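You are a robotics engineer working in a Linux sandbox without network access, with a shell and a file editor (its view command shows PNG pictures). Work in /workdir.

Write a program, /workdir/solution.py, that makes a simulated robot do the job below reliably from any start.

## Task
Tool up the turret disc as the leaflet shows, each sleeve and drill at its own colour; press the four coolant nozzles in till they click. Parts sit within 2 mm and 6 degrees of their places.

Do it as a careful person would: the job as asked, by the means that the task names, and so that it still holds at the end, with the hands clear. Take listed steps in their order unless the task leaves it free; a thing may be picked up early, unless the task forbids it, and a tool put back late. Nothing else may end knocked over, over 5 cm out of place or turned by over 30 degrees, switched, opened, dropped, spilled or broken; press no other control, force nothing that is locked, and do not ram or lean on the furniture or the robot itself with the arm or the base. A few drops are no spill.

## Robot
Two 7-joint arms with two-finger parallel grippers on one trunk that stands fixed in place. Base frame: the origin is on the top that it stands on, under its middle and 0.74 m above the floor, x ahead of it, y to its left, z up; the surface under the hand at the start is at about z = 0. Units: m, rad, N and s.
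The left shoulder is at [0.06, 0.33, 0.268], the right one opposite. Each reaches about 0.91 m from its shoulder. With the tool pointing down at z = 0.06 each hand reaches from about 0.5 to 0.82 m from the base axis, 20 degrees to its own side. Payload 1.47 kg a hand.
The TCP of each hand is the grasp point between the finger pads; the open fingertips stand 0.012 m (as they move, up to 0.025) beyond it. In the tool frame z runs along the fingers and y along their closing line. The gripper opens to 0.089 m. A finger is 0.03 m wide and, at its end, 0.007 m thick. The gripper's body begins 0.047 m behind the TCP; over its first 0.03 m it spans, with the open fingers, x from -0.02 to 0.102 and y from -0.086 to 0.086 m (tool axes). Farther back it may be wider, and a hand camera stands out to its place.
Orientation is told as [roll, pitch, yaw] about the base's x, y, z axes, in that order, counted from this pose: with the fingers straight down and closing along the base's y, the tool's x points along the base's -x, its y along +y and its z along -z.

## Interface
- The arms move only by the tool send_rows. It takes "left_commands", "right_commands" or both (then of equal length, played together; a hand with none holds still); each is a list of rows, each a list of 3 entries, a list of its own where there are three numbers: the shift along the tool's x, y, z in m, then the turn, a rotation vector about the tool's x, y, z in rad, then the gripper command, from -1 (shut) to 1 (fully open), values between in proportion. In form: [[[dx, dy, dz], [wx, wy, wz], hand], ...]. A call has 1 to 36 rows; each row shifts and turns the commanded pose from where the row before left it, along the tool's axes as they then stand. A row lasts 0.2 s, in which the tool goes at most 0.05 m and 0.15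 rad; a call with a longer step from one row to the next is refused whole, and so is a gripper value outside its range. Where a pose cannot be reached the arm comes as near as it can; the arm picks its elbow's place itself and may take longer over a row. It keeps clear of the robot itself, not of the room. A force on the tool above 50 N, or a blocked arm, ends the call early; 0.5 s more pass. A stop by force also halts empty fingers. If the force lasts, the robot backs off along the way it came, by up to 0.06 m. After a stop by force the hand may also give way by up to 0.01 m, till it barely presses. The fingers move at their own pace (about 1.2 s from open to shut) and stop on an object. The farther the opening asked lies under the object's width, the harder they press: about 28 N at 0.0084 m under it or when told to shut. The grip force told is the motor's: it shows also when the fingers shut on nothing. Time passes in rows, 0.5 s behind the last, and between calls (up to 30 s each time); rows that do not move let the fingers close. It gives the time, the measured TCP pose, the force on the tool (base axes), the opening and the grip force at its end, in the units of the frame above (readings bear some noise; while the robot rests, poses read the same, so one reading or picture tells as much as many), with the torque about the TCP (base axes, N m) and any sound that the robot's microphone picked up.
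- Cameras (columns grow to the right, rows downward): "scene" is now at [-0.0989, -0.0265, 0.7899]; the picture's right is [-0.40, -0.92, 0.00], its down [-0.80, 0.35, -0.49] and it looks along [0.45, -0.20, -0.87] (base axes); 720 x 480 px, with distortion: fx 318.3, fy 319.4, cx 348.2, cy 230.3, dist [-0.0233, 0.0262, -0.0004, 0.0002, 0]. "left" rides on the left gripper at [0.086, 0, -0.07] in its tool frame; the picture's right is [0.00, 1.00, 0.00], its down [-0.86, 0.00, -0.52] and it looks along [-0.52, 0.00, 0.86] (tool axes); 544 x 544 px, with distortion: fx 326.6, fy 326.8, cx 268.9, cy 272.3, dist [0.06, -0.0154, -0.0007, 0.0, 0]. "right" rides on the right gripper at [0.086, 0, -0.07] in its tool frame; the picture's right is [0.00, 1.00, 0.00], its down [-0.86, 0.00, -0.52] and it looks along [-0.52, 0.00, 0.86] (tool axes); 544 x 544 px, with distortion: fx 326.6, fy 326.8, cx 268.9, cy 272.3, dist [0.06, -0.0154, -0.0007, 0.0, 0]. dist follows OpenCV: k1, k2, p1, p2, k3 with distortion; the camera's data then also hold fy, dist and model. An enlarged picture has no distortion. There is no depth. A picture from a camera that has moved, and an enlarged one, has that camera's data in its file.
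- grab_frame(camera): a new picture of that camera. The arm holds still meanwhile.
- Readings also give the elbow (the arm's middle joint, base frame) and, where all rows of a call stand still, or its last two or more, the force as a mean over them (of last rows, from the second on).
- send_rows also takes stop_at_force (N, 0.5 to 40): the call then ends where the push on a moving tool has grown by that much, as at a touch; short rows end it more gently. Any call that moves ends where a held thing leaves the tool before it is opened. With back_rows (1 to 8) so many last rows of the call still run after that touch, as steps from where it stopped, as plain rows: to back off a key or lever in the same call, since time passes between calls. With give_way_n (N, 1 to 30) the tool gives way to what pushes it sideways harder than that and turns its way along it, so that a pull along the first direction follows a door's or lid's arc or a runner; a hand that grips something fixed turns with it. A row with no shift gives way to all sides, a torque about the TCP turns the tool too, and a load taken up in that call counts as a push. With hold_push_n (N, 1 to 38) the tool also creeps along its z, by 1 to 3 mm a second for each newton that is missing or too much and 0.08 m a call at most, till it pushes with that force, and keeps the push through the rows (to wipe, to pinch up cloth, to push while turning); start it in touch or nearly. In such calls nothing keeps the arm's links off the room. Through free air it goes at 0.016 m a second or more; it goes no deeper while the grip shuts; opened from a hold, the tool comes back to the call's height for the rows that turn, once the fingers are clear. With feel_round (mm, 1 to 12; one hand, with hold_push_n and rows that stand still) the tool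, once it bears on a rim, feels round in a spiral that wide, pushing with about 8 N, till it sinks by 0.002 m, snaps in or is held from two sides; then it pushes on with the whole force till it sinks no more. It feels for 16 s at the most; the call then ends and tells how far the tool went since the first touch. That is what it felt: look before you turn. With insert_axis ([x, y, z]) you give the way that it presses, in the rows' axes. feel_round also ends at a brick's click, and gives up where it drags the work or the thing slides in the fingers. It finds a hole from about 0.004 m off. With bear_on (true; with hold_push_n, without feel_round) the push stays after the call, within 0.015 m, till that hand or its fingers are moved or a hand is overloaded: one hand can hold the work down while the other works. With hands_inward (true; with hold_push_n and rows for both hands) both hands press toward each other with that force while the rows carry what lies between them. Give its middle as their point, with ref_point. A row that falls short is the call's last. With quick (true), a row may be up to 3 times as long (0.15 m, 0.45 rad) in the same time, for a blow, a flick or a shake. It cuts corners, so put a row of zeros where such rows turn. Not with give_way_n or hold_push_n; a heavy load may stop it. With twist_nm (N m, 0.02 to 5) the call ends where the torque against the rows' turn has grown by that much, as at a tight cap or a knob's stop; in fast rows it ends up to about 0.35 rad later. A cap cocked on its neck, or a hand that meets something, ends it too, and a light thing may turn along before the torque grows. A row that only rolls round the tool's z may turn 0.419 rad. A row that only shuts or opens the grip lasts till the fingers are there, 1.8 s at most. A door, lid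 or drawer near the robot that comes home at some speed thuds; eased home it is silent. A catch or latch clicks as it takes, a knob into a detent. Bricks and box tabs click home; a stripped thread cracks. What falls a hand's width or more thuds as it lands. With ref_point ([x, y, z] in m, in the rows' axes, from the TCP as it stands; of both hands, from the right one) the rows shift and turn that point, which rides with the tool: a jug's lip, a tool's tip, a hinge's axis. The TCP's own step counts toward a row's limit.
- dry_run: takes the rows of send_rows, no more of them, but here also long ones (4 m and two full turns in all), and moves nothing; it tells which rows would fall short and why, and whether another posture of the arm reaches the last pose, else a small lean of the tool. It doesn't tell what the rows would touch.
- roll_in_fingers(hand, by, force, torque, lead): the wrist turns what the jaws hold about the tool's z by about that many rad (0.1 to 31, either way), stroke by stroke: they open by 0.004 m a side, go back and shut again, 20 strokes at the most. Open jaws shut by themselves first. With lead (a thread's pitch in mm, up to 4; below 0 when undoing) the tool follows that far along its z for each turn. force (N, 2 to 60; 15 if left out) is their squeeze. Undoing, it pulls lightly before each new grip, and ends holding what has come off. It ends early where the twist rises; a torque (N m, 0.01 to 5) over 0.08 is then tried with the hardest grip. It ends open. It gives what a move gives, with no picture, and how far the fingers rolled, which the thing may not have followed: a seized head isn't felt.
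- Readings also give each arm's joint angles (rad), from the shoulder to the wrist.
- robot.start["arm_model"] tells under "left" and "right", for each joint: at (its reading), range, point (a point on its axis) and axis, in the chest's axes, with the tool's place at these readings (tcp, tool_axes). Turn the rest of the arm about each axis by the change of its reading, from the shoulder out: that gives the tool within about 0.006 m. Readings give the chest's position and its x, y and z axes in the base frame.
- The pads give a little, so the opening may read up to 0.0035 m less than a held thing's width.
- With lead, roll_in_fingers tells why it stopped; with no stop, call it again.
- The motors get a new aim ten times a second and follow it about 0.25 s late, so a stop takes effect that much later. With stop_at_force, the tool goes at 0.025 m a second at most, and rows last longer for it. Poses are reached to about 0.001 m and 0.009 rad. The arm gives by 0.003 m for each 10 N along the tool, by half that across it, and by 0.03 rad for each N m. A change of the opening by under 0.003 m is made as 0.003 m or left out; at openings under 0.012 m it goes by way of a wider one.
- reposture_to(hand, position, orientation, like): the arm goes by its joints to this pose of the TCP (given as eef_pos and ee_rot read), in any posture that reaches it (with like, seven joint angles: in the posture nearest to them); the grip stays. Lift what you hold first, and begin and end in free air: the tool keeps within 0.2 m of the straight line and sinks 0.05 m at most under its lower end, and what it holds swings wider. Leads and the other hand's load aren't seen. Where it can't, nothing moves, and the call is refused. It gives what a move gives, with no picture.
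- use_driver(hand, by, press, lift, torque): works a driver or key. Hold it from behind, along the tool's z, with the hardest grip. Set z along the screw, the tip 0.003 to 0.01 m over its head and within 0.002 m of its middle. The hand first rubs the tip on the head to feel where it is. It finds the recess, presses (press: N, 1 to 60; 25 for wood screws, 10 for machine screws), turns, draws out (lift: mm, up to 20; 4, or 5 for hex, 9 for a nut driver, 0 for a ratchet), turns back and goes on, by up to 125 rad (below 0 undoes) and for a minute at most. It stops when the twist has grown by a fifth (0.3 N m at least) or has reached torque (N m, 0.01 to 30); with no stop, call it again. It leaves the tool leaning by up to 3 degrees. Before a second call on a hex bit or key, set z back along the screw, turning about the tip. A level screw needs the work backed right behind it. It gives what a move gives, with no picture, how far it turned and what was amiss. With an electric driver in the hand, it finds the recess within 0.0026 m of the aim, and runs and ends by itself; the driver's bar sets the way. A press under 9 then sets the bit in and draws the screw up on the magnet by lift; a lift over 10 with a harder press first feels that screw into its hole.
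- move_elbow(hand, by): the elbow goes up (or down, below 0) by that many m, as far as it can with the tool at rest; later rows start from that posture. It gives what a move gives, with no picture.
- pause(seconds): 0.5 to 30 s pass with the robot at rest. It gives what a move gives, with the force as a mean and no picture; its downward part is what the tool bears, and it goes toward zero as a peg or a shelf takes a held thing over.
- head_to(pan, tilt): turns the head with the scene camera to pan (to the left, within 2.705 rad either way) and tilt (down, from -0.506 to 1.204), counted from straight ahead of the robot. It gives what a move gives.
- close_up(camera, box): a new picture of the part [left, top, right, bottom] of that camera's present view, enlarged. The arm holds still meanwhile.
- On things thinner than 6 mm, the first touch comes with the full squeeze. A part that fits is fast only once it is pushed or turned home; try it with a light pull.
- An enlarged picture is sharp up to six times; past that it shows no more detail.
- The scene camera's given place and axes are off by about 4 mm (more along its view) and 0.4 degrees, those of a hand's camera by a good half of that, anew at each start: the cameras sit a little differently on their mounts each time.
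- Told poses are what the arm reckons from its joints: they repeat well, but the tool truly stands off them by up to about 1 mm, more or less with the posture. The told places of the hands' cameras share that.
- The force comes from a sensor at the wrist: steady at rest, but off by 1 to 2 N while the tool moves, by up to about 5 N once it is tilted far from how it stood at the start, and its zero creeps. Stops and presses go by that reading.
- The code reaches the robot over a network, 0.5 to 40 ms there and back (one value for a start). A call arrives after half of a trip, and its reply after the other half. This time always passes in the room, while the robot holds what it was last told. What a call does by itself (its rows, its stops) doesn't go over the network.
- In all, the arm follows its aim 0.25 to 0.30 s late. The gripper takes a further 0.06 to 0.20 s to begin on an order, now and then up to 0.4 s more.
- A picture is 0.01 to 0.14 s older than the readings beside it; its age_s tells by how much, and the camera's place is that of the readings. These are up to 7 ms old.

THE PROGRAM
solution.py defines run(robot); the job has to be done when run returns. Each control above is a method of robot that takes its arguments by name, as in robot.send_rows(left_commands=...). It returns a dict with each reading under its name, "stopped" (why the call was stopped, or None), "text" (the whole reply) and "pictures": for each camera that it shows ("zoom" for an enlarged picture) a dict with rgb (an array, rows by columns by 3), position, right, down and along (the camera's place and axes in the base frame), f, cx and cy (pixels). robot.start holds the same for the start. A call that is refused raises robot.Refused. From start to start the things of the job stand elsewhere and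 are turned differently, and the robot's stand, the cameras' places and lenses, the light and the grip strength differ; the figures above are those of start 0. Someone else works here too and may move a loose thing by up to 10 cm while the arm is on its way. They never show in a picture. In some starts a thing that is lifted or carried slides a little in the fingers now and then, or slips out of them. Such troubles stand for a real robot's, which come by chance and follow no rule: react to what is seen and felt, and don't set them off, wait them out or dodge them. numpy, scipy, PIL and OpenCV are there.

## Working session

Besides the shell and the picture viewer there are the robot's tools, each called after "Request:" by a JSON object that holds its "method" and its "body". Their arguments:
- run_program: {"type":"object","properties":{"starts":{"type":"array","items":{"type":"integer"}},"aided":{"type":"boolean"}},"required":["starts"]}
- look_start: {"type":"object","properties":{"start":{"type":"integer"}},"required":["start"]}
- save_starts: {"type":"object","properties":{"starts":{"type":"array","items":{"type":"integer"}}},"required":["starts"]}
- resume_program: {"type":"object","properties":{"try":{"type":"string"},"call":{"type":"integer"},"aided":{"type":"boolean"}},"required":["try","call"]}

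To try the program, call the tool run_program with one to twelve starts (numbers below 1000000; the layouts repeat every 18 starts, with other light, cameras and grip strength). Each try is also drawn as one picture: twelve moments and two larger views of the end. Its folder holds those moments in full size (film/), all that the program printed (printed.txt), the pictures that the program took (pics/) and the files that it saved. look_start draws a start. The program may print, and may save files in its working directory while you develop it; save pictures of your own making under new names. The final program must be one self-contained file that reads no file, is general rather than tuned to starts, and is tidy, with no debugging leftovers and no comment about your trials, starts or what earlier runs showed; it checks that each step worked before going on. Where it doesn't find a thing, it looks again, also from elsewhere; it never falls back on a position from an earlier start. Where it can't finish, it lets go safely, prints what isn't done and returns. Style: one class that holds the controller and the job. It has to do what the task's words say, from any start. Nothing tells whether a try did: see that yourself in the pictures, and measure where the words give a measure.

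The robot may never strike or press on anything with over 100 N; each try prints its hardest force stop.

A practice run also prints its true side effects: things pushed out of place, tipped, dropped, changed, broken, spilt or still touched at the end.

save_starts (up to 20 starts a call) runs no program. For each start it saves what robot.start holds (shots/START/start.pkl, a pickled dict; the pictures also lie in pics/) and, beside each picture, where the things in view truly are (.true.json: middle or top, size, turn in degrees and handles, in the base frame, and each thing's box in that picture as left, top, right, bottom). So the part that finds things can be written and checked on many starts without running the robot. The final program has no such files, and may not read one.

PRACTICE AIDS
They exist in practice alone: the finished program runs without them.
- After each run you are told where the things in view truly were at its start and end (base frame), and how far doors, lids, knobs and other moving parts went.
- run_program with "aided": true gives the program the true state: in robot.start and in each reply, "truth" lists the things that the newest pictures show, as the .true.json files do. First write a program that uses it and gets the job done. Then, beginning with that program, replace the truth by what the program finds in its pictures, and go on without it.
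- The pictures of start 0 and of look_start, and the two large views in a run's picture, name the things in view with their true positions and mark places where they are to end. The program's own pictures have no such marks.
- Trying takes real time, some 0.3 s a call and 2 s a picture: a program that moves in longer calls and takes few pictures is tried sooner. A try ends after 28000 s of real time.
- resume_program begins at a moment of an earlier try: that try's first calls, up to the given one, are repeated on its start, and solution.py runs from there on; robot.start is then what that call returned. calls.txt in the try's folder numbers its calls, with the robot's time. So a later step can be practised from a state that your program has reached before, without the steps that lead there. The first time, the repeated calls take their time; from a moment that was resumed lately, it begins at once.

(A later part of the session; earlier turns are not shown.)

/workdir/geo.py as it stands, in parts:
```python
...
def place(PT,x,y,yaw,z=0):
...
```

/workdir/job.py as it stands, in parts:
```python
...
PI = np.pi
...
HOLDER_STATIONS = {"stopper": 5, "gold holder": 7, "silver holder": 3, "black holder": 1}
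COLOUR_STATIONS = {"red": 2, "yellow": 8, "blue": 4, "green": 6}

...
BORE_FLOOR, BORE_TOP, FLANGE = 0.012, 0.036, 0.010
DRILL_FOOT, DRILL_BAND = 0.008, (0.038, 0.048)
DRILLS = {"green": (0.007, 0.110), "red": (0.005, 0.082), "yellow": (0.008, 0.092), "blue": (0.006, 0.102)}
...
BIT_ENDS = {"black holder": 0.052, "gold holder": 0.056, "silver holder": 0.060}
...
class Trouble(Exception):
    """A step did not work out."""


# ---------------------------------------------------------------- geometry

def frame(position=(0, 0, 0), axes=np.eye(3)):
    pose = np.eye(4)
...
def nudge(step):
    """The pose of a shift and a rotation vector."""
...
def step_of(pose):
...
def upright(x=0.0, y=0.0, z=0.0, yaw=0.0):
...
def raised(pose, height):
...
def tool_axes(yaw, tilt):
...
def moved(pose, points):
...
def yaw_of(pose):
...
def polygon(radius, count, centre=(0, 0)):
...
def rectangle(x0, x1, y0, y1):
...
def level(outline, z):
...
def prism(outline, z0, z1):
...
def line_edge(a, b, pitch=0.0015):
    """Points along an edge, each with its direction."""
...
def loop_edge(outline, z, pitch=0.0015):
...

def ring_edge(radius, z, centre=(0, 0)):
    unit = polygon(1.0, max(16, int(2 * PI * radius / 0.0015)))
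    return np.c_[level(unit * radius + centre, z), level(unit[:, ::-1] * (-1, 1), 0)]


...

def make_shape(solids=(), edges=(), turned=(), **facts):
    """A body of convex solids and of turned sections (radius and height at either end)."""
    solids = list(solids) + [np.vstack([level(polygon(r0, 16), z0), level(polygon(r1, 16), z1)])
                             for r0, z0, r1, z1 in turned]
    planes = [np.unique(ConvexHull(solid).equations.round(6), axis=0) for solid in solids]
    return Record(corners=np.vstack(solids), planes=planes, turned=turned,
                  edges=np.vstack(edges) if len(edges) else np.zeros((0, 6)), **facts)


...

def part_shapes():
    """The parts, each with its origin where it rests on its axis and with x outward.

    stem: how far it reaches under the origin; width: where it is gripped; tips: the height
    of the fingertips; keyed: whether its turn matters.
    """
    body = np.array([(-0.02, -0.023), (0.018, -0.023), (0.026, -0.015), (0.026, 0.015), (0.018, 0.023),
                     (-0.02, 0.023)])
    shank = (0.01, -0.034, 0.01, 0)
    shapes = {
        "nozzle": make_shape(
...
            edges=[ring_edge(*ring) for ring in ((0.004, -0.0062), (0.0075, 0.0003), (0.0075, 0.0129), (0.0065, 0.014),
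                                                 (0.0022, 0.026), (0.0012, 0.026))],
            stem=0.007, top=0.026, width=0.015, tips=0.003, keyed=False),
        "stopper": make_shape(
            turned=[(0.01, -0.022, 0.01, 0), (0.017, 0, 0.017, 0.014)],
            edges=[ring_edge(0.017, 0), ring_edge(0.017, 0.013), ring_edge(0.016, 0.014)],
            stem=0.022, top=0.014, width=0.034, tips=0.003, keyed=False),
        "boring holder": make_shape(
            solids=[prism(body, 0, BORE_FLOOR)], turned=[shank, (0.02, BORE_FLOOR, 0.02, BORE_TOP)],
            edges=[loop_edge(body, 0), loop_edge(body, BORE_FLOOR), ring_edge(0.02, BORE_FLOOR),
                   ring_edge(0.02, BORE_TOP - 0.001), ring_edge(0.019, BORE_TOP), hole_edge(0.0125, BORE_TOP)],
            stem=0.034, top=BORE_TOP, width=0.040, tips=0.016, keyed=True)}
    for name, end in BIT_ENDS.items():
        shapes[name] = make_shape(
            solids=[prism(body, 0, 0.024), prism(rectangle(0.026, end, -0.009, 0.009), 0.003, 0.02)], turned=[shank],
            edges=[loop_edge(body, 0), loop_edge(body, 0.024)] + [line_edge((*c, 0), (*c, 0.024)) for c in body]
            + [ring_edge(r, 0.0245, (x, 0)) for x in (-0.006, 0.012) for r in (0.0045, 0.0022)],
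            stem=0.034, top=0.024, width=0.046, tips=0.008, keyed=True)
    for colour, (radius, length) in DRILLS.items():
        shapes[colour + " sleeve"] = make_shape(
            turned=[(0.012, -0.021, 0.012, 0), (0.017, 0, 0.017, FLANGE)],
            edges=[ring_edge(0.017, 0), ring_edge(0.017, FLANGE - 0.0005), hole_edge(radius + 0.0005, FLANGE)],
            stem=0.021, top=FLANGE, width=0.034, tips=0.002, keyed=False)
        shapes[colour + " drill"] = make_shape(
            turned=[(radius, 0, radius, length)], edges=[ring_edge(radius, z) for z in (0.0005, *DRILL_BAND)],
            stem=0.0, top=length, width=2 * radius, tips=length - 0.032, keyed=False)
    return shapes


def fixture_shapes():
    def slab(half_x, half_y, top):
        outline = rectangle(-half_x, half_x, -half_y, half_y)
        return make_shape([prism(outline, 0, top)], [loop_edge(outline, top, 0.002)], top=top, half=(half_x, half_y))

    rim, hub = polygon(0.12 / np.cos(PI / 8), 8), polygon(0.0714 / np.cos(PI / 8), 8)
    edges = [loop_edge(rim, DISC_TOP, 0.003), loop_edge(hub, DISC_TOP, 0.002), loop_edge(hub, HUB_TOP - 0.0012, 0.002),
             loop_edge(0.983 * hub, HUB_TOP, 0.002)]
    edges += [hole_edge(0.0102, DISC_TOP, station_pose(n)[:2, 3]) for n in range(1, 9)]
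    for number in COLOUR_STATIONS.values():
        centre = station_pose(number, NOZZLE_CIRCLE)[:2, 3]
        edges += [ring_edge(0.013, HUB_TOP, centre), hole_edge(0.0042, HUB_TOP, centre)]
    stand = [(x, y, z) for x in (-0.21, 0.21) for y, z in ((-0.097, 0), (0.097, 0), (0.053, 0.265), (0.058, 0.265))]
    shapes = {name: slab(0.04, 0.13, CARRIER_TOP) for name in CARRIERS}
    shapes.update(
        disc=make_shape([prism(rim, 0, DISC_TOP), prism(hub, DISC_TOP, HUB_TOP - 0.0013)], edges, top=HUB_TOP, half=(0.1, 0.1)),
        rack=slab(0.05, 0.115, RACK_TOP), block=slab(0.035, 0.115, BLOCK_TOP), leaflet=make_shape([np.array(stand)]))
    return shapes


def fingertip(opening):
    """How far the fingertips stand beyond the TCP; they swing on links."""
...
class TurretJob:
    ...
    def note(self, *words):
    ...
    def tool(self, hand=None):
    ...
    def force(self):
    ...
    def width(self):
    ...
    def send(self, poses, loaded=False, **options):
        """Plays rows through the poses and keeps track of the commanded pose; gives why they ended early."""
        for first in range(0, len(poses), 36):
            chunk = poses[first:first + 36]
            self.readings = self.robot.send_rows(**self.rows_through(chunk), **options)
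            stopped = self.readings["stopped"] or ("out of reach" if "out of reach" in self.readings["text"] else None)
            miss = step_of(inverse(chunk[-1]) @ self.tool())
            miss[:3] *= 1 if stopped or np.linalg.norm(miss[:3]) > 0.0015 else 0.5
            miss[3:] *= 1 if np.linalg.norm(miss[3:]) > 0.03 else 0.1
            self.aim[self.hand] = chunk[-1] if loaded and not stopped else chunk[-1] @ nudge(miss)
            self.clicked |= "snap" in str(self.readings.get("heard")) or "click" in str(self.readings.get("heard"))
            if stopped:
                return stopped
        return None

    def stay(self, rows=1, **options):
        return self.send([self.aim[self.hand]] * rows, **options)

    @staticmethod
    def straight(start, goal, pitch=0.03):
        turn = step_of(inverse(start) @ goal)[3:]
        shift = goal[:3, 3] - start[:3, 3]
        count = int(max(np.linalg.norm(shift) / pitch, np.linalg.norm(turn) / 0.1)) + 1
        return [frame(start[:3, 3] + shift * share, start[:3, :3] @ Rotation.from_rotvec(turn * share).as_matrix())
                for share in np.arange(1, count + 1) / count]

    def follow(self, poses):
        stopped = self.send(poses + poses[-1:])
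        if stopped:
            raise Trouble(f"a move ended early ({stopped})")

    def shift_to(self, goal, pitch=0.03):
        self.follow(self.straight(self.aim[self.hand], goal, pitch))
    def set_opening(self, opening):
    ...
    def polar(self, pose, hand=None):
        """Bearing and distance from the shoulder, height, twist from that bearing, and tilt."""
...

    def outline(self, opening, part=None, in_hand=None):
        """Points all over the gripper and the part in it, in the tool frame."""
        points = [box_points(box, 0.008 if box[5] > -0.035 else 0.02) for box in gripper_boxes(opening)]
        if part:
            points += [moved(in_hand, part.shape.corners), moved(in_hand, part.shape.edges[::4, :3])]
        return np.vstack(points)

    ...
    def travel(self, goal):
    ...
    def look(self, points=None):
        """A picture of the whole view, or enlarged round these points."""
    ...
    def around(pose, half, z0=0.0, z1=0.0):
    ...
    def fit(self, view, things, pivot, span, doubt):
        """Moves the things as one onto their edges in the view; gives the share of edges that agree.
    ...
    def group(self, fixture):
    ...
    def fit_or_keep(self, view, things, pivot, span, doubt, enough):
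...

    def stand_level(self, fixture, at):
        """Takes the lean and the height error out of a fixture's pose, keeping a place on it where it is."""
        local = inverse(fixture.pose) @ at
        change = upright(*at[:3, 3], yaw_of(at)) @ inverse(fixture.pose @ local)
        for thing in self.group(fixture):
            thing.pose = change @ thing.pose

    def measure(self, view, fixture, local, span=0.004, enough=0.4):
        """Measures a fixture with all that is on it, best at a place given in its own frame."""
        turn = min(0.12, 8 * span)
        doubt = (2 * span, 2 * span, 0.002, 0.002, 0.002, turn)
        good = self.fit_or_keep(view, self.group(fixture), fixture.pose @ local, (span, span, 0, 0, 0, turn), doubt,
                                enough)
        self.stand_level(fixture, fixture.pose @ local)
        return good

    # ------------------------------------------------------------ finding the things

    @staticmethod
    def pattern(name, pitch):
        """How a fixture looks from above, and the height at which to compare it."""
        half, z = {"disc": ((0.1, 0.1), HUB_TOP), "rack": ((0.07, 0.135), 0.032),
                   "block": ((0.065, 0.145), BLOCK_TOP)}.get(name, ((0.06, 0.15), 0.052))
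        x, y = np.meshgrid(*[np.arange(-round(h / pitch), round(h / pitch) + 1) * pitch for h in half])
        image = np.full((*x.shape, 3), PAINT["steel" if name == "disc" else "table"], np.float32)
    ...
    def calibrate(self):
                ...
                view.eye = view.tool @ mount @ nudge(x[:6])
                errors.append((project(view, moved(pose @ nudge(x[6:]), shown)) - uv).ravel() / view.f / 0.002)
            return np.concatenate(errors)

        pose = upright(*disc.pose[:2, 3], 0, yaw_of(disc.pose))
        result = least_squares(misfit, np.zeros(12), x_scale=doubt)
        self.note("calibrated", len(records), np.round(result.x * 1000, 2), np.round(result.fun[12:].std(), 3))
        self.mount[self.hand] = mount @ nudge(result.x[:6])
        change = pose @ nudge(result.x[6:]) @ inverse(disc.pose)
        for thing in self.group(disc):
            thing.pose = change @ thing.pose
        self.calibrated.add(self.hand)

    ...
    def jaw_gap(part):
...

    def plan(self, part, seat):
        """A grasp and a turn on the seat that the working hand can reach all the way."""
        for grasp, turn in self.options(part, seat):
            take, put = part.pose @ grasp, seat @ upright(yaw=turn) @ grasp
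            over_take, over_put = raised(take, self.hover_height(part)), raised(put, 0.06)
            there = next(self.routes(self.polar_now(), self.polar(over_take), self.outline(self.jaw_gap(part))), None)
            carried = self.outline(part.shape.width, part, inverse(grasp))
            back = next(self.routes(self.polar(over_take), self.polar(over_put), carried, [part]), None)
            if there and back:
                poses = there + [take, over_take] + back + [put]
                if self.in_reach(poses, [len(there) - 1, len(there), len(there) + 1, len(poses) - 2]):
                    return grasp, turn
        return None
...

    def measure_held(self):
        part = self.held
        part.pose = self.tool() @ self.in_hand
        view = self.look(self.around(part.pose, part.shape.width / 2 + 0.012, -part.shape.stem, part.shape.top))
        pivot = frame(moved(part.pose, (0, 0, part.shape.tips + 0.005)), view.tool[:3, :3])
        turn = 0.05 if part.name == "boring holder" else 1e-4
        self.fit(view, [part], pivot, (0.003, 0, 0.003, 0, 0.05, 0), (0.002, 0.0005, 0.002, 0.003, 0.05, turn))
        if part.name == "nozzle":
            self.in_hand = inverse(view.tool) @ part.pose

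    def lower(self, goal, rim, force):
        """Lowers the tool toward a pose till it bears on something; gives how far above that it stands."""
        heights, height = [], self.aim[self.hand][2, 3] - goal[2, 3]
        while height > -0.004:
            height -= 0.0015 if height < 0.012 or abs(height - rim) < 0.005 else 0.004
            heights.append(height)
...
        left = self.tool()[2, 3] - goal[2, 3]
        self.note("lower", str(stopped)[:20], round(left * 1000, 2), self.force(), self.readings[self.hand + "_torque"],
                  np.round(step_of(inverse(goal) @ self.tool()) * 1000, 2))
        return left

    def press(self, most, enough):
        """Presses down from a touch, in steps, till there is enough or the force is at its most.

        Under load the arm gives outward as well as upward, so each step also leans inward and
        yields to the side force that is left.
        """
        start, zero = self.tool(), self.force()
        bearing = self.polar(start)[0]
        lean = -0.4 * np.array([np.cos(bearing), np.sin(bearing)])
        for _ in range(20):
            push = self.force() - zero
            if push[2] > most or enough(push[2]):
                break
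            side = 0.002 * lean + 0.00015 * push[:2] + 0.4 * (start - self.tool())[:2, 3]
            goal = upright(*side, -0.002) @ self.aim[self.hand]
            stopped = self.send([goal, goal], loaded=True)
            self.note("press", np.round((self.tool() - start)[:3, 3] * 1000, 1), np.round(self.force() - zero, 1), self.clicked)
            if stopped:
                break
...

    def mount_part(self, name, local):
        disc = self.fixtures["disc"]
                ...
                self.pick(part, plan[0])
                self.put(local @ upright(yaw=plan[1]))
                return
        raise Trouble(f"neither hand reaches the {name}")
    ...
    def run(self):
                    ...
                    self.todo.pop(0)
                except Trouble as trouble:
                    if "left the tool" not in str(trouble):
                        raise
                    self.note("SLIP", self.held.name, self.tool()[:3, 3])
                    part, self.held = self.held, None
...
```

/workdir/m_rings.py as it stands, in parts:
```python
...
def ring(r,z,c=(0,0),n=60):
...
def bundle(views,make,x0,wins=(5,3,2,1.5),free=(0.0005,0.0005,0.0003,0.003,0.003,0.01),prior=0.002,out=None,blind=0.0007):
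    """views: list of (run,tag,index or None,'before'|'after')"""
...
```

View /workdir/v/a.png

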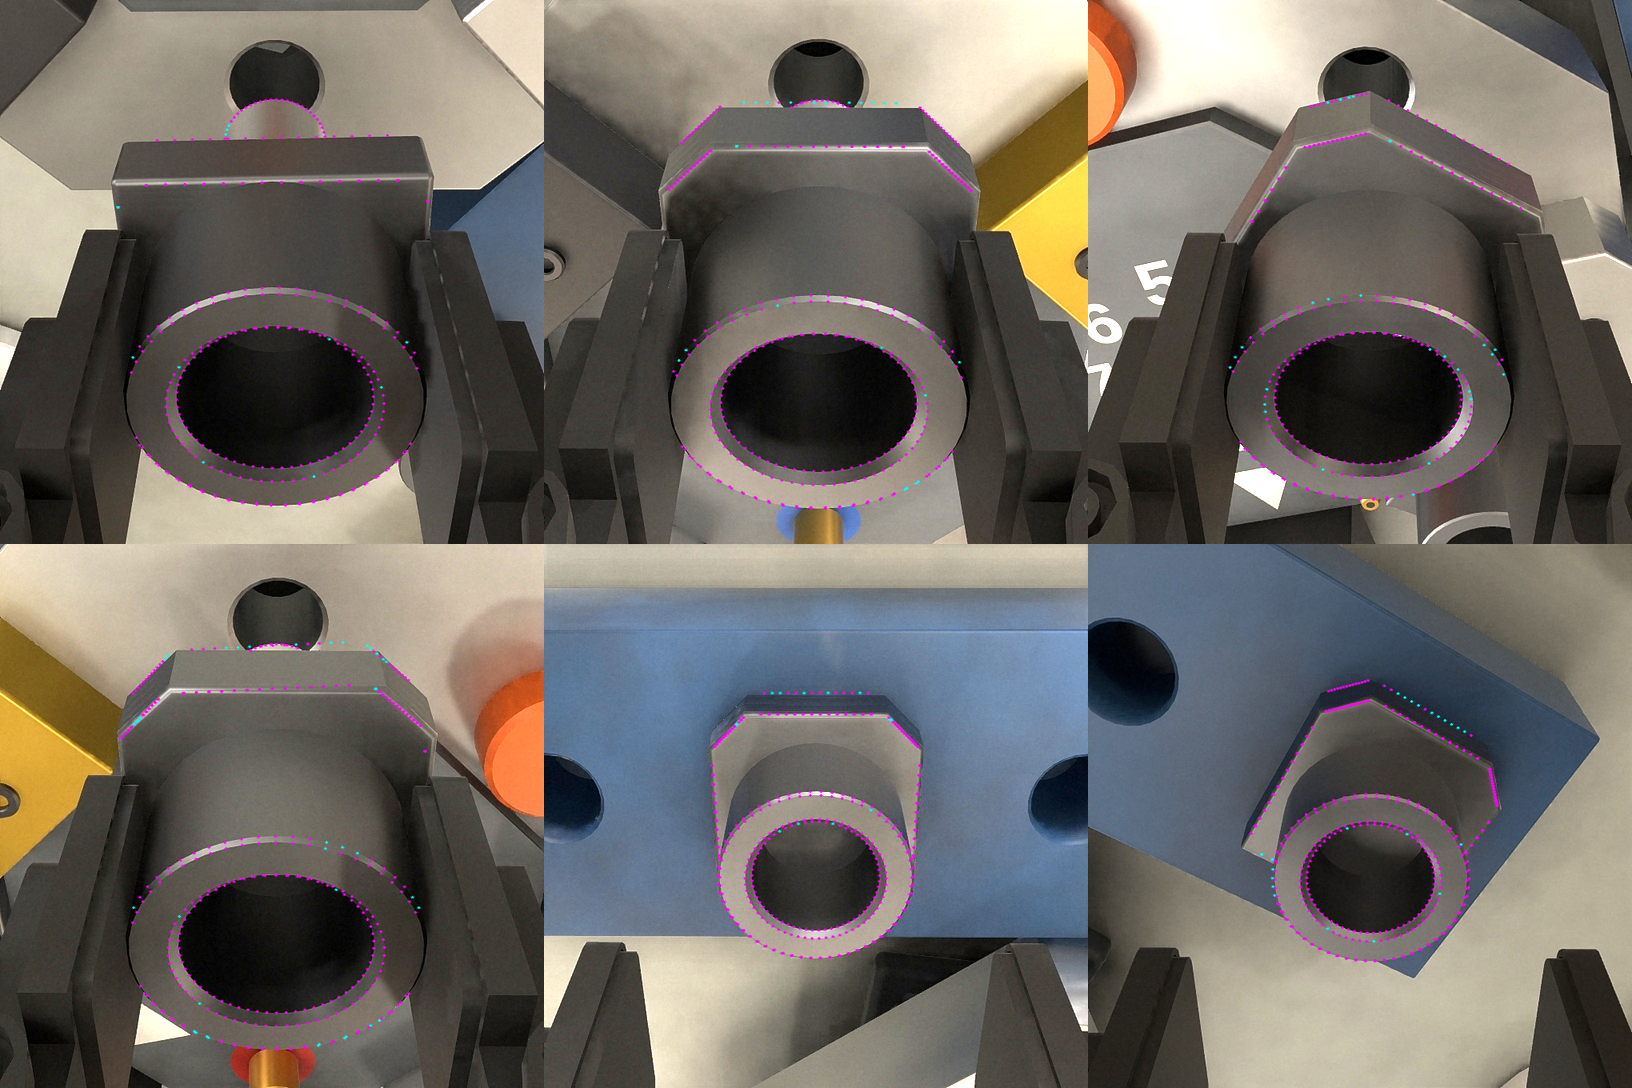

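```bash
cd /workdir; grep " shut " runs/019_start0/log.txt | cut -d' ' -f4-6 | paste -s; cat > m_sl.py <<'EOF'
from m_rings import *
import shutil
def body(x0,x1,hy,ch,z,n=14):
    c=level(np.array([(x0,-hy),(x1-ch,-hy),(x1,-hy+ch),(x1,hy-ch),(x1-ch,hy),(x0,hy)]),z); t=np.linspace(.1,.9,n)[:,None]
    return np.vstack([np.c_[a+(b-a)*t,np.tile((b-a)/np.linalg.norm(b-a),(n,1))] for a,b in zip(c,np.roll(c,-1,0))])
print('boring')
def make(x):
    return np.vstack([ring(x[0],x[1]),ring(x[2],0.036),ring(x[3],0.036),ring(x[4],x[5]),ring(x[6],x[7]),body(x[8],x[9],x[10],x[13],x[11]),body(x[8],x[9],x[10],x[13],x[12])])
bundle([('019',t,'after') for t in ('51','55','59','63')]+[('019',t,'after') for t in ('53_1','57_1','61_1','56_1','60_1')],make,np.array([19.55,35.5,19.05,14,12.75,34.75,10,-33,-20,26,23,0.4,11.4,8])/1000,wins=(3,2,1.5,1.5),free=(0.001,0.0005,0.001,0.01,0.02,0.03),prior=0.0005)
shutil.copy('v/a.png','v/b.png')
print('holder')
def make(x):
    return np.vstack([body(x[0],x[1],x[2],x[3],x[4]),body(x[0],x[1],x[2],x[3],x[5])]+[ring(r,x[6],(c,0),30) for c in x[7:9] for r in x[9:11]]+[ring(0.01,x[11])])
bundle([('018','39','after'),('019','43','after'),('019','47','after'),('018','37_1','after'),('019','41_1','after'),('019','45_1','after'),('018','40_1','after'),('019','44_1','after'),('019','48_1','after')],make,np.array([-20,26,23,8,0.4,23.5,25.5,-6,12,4.5,2.4,-33])/1000,wins=(5,3,2,1.5,1.5),free=(0.001,0.0005,0.001,0.01,0.02,0.03),prior=0.001)
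EOF
python3 m_sl.py
```

```text
shut 0.0458 28.1	shut 0.0458 27.1	shut 0.0388 28.4	shut 0.0388 28.2	shut 0.0388 27.3	shut 0.0388 28.4	shut 0.0339 27.3	shut 0.0339 28.3	shut 0.0339 28.0	shut 0.0339 28.2	shut 0.0101 28.0	shut 0.0161 27.9
boring
med 0.11417665495069504 shape [ 19.61  35.49  19.08  14.03  12.8   34.75  10.09 -33.02 -19.85  25.92  23.02   0.11  11.88   7.91]
[[ -0.68   0.13   0.18  -2.02  11.16  12.87]
 [ -0.04  -0.03  -0.43   4.2  -13.05  -3.83]
 [  0.06  -0.07  -0.3    4.74  -6.07  -1.18]
 [  0.17  -0.13  -0.24   3.35 -10.52   9.75]
 [  0.24   0.02   0.48   2.53  -2.06   2.25]
 [  0.07  -0.08  -0.     2.05   3.87  -2.85]
 [  0.05   0.03  -0.23   1.61  -0.75   0.06]
 [  0.07  -0.03  -0.27  -0.21  -6.9    0.3 ]
 [ -0.04  -0.06  -0.08   6.78   9.15  -2.19]]
holder
med 0.1984451018927031 shape [-19.99  25.99  23.03   8.11   0.47  23.82  25.77  -6.03  12.18   4.53   2.16 -32.97]
[[ -0.88  -0.04   0.84  -3.71   8.12  -5.17]
 [  0.4   -0.08   0.47   1.95  -4.42  -5.12]
 [ -0.29  -0.04   0.29  -3.16 -14.17  -4.73]
 [  0.35  -0.13  -0.49   3.48  -1.07   2.14]
 [  0.17  -0.05  -0.07  -0.9   -9.59  -2.79]
 [  0.07  -0.15  -0.61   0.16  -5.62  -1.99]
 [ -0.12  -0.01   0.26  -0.64   1.6   -0.02]
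 [ -0.42   0.11  -0.35   4.24   5.24   0.02]
 [ -0.1   -0.02   0.34  -0.55 -16.06  -0.78]]
```

View /workdir/v/a.png

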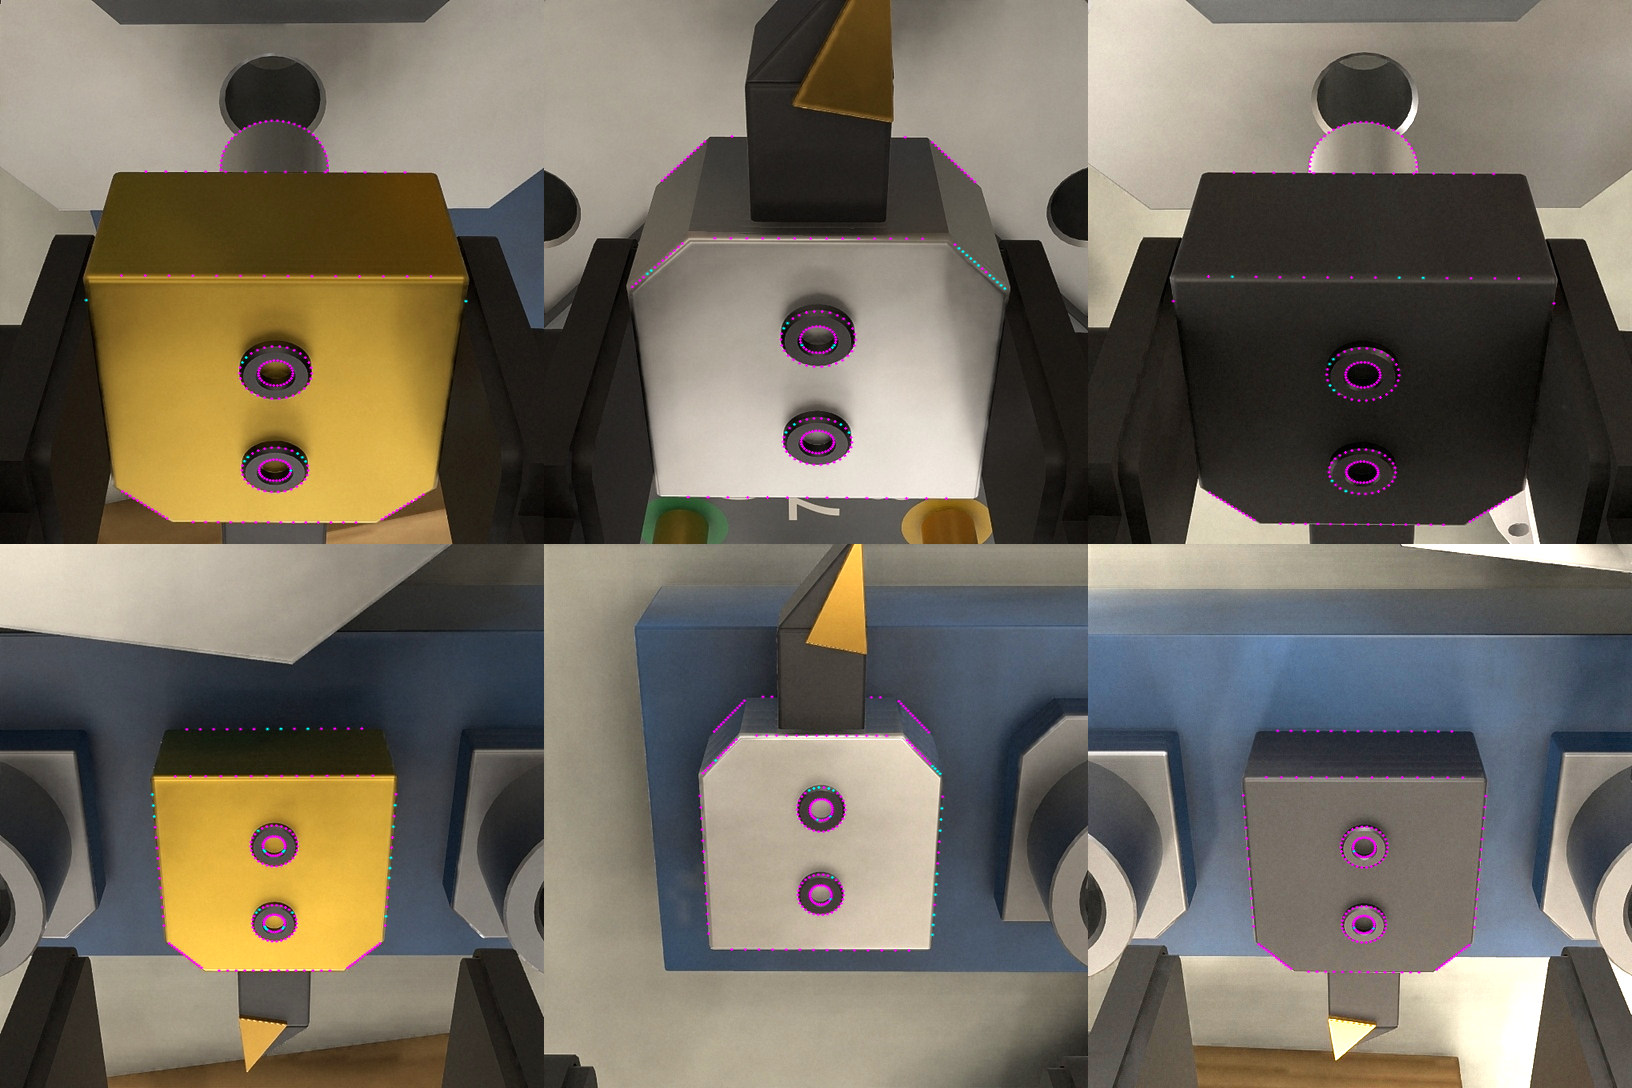

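```bash
cd /workdir; cp job.py job_v1.py; python3 - <<'EOF'
s=open('job.py').read()
def rep(a,b):
    global s
    assert s.count(a)==1,(s.count(a),a)
    s=s.replace(a,b)
def between(a,b,new):
    global s
    i=s.index(a); j=s.index(b,i); s=s[:i]+new+s[j:]
between("def ring_edge(","def make_shape",'''def ring_edge(radius, z, centre=(0, 0), pitch=0.0015):
    unit = polygon(1.0, max(16, int(2 * PI * radius / pitch)))
    return np.c_[level(unit * radius + centre, z), level(unit[:, ::-1] * (-1, 1), 0)]


def ring_edges(*rings, pitch=0.0015):
    return [ring_edge(radius, z, pitch=pitch) for radius, z in rings]


def hole_edge(radius, z, centre=(0, 0), chamfer=0.0012):
    return np.vstack([ring_edge(radius + chamfer, z, centre), ring_edge(radius, z - chamfer, centre)])


''')
between("def part_shapes():","def fixture_shapes",'''def part_shapes():
    """The parts, each with its origin where it rests on its axis and with x outward.

    stem and top: how far it reaches under and over the origin; sunk: how deep it goes into
    its seat; width: where it is gripped; tips: the height of the fingertips on it; hold: the
    length that they then cover; keyed: whether its turn matters.
    """
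    body = np.array([(-0.02, -0.023), (0.018, -0.023), (0.026, -0.015), (0.026, 0.015), (0.018, 0.023),
                     (-0.02, 0.023)])
    shank = (0.01, -0.034, 0.01, 0)
    shapes = {
        "nozzle": make_shape(
            turned=[(0.004, -0.007, 0.004, 0), (0.0075, 0, 0.0075, 0.013), (0.0056, 0.014, 0.0022, 0.026)],
            edges=ring_edges((0.004, -0.0062), (0.0075, 0.0003), (0.0075, 0.0129), (0.0065, 0.014), (0.0022, 0.026),
                             (0.0012, 0.026), pitch=0.001),
            stem=0.007, top=0.026, sunk=0.007, width=0.015, tips=0.002, hold=0.011, keyed=False),
        "stopper": make_shape(
            turned=[(0.01, -0.022, 0.01, 0), (0.017, 0, 0.017, 0.0125), (0.017, 0.0125, 0.0155, 0.014)],
            edges=ring_edges((0.01, -0.0205), (0.017, 0.0004), (0.017, 0.0125), (0.0155, 0.014)),
            stem=0.022, top=0.014, sunk=0.022, width=0.034, tips=0.002, hold=0.011, keyed=False),
        "boring holder": make_shape(
            solids=[prism(body, 0, BORE_FLOOR)], turned=[shank, (0.0195, BORE_FLOOR, 0.0195, BORE_TOP)],
            edges=[loop_edge(body, 0.0002), loop_edge(body, BORE_FLOOR - 0.0001), hole_edge(0.01275, BORE_TOP)]
            + ring_edges((0.01, -0.033), (0.0195, BORE_TOP - 0.0005), (0.019, BORE_TOP)),
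            stem=0.034, top=BORE_TOP, sunk=0.034, width=0.039, tips=0.015, hold=0.021, keyed=True)}
    for name, end in BIT_ENDS.items():
        shapes[name] = make_shape(
            solids=[prism(body, 0, 0.024), prism(rectangle(0.026, end, -0.009, 0.009), 0.003, 0.02)], turned=[shank],
            edges=[loop_edge(body, 0.0003), loop_edge(body, 0.0238), ring_edge(0.01, -0.033)]
            + [line_edge((*corner, 0), (*corner, 0.024)) for corner in body]
            + [ring_edge(radius, 0.0257, (x, 0)) for x in (-0.006, 0.012) for radius in (0.0045, 0.0022)],
            stem=0.034, top=0.0257, sunk=0.034, width=0.046, tips=0.004, hold=0.02, keyed=True)
    for colour, (radius, length) in DRILLS.items():
        shapes[colour + " sleeve"] = make_shape(
            turned=[(0.0125, -0.021, 0.0125, 0), (0.017, 0, 0.017, FLANGE)],
            edges=ring_edges((0.0125, -0.02), (0.017, 0.0004), (0.017, FLANGE - 0.0005), (0.0165, FLANGE))
            + [hole_edge(radius + 0.00025, FLANGE)],
            stem=0.021, top=FLANGE, sunk=0.021, width=0.034, tips=0.0015, hold=0.008, keyed=False)
        shapes[colour + " drill"] = make_shape(
            solids=[prism(polygon(radius, 12), 0.05, length)], turned=[(radius, 0, radius, 0.05)],
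            edges=ring_edges(*[(radius, z) for z in (0.0008, *DRILL_BAND)], pitch=0.0005),
            stem=0.0, top=length, sunk=BORE_TOP + FLANGE - BORE_FLOOR, width=2 * radius, tips=length - 0.034,
            hold=0.032, keyed=False)
    return shapes


''')
rep('''            points += [moved(in_hand, part.shape.corners), moved(in_hand, part.shape.edges[::4, :3])]''',
'''            body = np.vstack([part.shape.corners, part.shape.edges[::4, :3]])
            points += [moved(in_hand, body), moved(in_hand, body - (0, 0, self.slack(part, in_hand)))]''')
rep('''    def outline(self, opening,''','''    @staticmethod
    def slack(part, in_hand):
        """How far a part may yet slide down in the fingers."""
        tips = moved(inverse(in_hand), (0, 0, fingertip(part.shape.width)))[2]
        return max(part.shape.tips + part.shape.hold - tips, 0.002)

    def outline(self, opening,''')
rep('''"""Points all over the gripper and the part in it, in the tool frame."""''','''"""Points all over the gripper and the part in it, also where that may slide to, in the tool frame."""''')
between("    def measure(self, view, fixture","    # ------------------------------------------------------------ finding",'''    def measure(self, view, fixture, local, span=0.004, enough=0.35):
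        """Measures a fixture with all that is on it, best at a place given in its own frame."""
        turn = 0.002 if fixture.name == "disc" and span < 0.01 else min(0.12, 8 * span)
        yaw = yaw_of(fixture.pose @ local)
        good = self.fit_or_keep(view, self.group(fixture), fixture.pose @ local, (span, span, 0, 0, 0, turn),
                                (2 * span, 2 * span, 0.001, 0.002, 0.002, turn), enough)
        at = fixture.pose @ local
        self.relocate(fixture, upright(*at[:3, 3], yaw if turn < 0.01 else yaw_of(at)) @ inverse(local))
        return good

''')
between("    def stand_level(","    def measure(self",'''    def relocate(self, fixture, pose):
        change = pose @ inverse(fixture.pose)
        for thing in self.group(fixture):
            thing.pose = change @ thing.pose

''')
rep('''        change = pose @ nudge(result.x[6:]) @ inverse(disc.pose)
        for thing in self.group(disc):
            thing.pose = change @ thing.pose
''','''        self.relocate(disc, pose @ nudge(result.x[6:] * (1, 1, 1, 0, 0, 1)))
''')
between("    @staticmethod\n    def hover_height","    def plan(",'''    @staticmethod
    def hover_height(part):
        """How far over its grasp the hand stands to look at a part, and lifts it."""
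        return max(0.06, part.shape.sunk + part.shape.hold + 0.012)

''')
rep("over_take, over_put = raised(take, self.hover_height(part)), raised(put, 0.06)","over_take, over_put = (raised(pose, self.hover_height(part)) for pose in (take, put))")
between("    def measure_held(self):","    def mount_part",'''    def measure_held(self):
        """Measures how the part sits in the fingers; gives whether it was seen."""
        part, shape = self.held, self.held.shape
        slack = self.slack(part, self.in_hand)
        expected = part.pose = self.tool() @ self.in_hand
        view = self.look(self.around(expected, shape.width / 2 + 0.008, -shape.stem - slack, shape.top))
        turn = 0.05 if part.name == "boring holder" else 0.003
        found = []
        for slide in (0, *np.arange(0.004, slack, 0.004), -0.004):
            part.pose = raised(expected, -slide)
            pivot = view.tool @ upright(z=fingertip(shape.width) - 0.005)
            agree = self.fit(view, [part], pivot, (0.002, 0, 0.0025, 0, 0.04, 0),
                             (0.001, 0.0005, 0.003, 0.002, 0.02, turn))
            found.append((agree - (0.05 if slide else 0), part.pose))
            if agree > 0.7:
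                break
        agree, pose = max(found, key=lambda match: match[0])
        part.pose = pose if agree > 0.35 else expected
        self.note("held", round(agree, 2), np.round(step_of(inverse(expected) @ part.pose) * 1000, 1))
        self.in_hand = inverse(view.tool) @ part.pose
        return agree > 0.35

    def lower(self, goal, rim, force):
        """Lowers the tool toward a pose till it bears on something, slowly at the rim's height and at the end."""
        heights, height = [], self.aim[self.hand][2, 3] - goal[2, 3]
        while height > -0.004:
            height -= 0.002 if height < 0.008 or -0.002 < height - rim < 0.007 else 0.005
            heights.append(height)
        stopped = self.send([raised(goal, height) for height in heights], stop_at_force=force)
        self.note("lower", str(stopped)[:20], self.force(), np.round(step_of(inverse(goal) @ self.tool()) * 1000, 2))
        self.check_hold(stopped)

    def press(self, most, enough):
        """Presses down from a touch, in steps, till there is enough or the force is at its most.

        Under load the arm gives outward as well as upward, so the aim also leans inward and
        yields to the side force that is left.
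        """
        start, zero, axes = self.tool()[:3, 3], self.force(), self.aim[self.hand][:3, :3]
        bearing = self.polar(self.tool())[0]
        lean, side = np.array([-0.4 * np.cos(bearing), -0.4 * np.sin(bearing), -1]), np.zeros(2)
        for _ in range(25):
            height = self.tool()[2, 3]
            goal = frame(np.r_[start[:2] + side, height] + lean * (height - self.aim[self.hand][2, 3] + 0.0022), axes)
            stopped = self.send([goal, goal], loaded=True)
            self.check_hold(stopped)
            push = self.force() - zero
            side += 0.00015 * push[:2] + 0.3 * (start - self.tool()[:3, 3])[:2]
            self.note("press", np.round((self.tool()[:3, 3] - start) * 1000, 1), np.round(push, 1), self.clicked)
            if stopped or push[2] > most or enough(push[2]):
                break
        relaxed = frame(self.tool()[:3, 3], axes)
        self.send(self.straight(self.aim[self.hand], relaxed, 0.006) + [relaxed])

    def check_hold(self, stopped):
        if self.held and ("left the tool" in str(stopped) or self.width() < self.held.shape.width - 0.005):
            raise Dropped(f"the {self.held.name} slipped out of the fingers")

    def push_home(self, part, seat):
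        """Presses a part that stands in its hole with the fingertips; a nozzle till it clicks."""
        opening = 0.022 if part.name == "boring holder" else 0
        axes = tool_axes(yaw_of(self.aim[self.hand]), 0)
        home = frame(moved(seat, (0, 0, part.shape.top + fingertip(opening))), axes)
        proud = max(part.pose[2, 3] - seat[2, 3], 0)
        self.opening[self.hand] = self.width()
        self.shift_to(raised(home, proud + 0.01))
        self.set_opening(opening)
        self.lower(home, proud, 3)
        self.press(42, lambda push: (self.clicked or part.name != "nozzle") and push > 12
                   and self.tool()[2, 3] < home[2, 3] + 0.001)
        self.note("pushed", self.clicked, np.round(step_of(inverse(home) @ self.tool()) * 1000, 2))
        self.shift_to(raised(home, 0.01))

    def insert(self, seat):
        """Lowers the held part into its seat as far as the grip can push it; gives how proud it stands."""
        part = self.held
        goal = seat @ inverse(self.in_hand)

        def proud():
            return self.tool()[2, 3] - goal[2, 3]

        for _ in range(4):
            self.lower(goal, part.shape.sunk, 6)
            touch = proud()
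            if touch > 0.0008:
                self.press(14, lambda push: proud() < 0.0008 or push < 2 and proud() < touch - 0.003)
            if not 0.0008 < proud() < touch - 0.003:
                break
        if proud() > (0.0045 if part.name == "nozzle" else 0.001):
            self.measure_held()
        part.pose = self.tool() @ self.in_hand
        return part.pose[2, 3] - seat[2, 3]

    def put(self, local):
        """Carries the held part to its place on the disc, sets it in and lets go."""
        part, disc = self.held, self.fixtures["disc"]
        hover = self.hover_height(part)
        self.clicked = False
        self.travel(raised(disc.pose @ local @ inverse(self.in_hand), hover))
        for _ in range(3):
            part.pose = self.tool() @ self.in_hand
            view = self.look(self.around(raised(disc.pose @ local, part.shape.sunk - part.shape.stem), 0.065))
            if not self.measure(view, disc, local):
                raise Trouble("the disc is not where it was")
            self.measure_held()
            seat = disc.pose @ local
            self.shift_to(raised(seat @ inverse(self.in_hand), part.shape.sunk + 0.012))
            proud = self.insert(seat)
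            self.note("proud", round(proud * 1000, 1))
            if proud < (0.003 if part.shape.keyed else part.shape.sunk - 0.002):
                break
            self.shift_to(raised(seat @ inverse(self.in_hand), hover), 0.01)
        else:
            raise Trouble(f"the {part.name} does not go in")
        self.held, part.on = None, disc
        self.set_opening(self.jaw_gap(part))
        return frame(self.tool()[:3, 3] - (0, 0, proud), self.aim[self.hand][:3, :3])

    def misplacement(self, part, local, viewpoint):
        """Looks at a part on the disc; gives its shift and turn from its place."""
        disc = self.fixtures["disc"]
        self.opening[self.hand] = self.jaw_gap(part)
        self.shift_to(viewpoint, 0.02)
        view = self.look(self.around(disc.pose @ local, 0.055, 0, part.shape.top))
        self.measure(view, disc, local)
        seat = disc.pose @ local
        part.pose = raised(seat, max(part.pose[2, 3] - seat[2, 3], 0))
        agree = self.fit(view, [part], part.pose, (0.001, 0.001, 0.003, 0, 0, 0),
                         (0.0005, 0.0005, 0.003, 0.01, 0.01, 0.05 if part.shape.keyed else 1e-5))
        miss = step_of(inverse(seat) @ part.pose)
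        self.note("sits", round(agree, 2), np.round(miss * 1000, 1))
        return miss if agree > 0.3 else None

    def finish(self, part, local, viewpoint):
        """Presses the part home where it needs that, and checks how it sits."""
        disc = self.fixtures["disc"]
        needs_push = part.name == "nozzle" or part.pose[2, 3] - (disc.pose @ local)[2, 3] > 0.001
        for _ in range(3):
            if needs_push:
                self.push_home(part, disc.pose @ local)
                part.pose = disc.pose @ local
            miss = self.misplacement(part, local, viewpoint)
            if miss is None:
                break
            needs_push = miss[2] > 0.0012 or np.hypot(*miss[3:5]) > 0.06 or part.name == "nozzle" and not self.clicked
            if not needs_push:
                part.pose = disc.pose @ local
                return
        raise Trouble(f"the {part.name} does not sit right")

''')
rep('''                self.put(local @ upright(yaw=plan[1]))
''','''                local = local @ upright(yaw=plan[1])
                self.finish(part, local, raised(self.put(local), self.hover_height(part)))
''')
rep('''        if stopped:
            raise Trouble(f"a move ended early ({stopped})")''','''        self.check_hold(stopped)
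        if stopped:
            raise Trouble(f"a move ended early ({stopped})")''')
rep('''    """A step did not work out."""
''','''    """A step did not work out."""


class Dropped(Trouble):
    """The part has left the fingers."""
''')
rep('''                except Trouble as trouble:
                    if "left the tool" not in str(trouble):
                        raise
''','''                except Dropped:
''')
rep('''COLOUR_STATIONS = {"red": 2, "yellow": 8, "blue": 4, "green": 6}''','''COLOUR_STATIONS = {"red": 2, "yellow": 8, "blue": 4, "green": 6}''')
open('job.py','w').write(s)
EOF
./build
```

```text
(no output)
```

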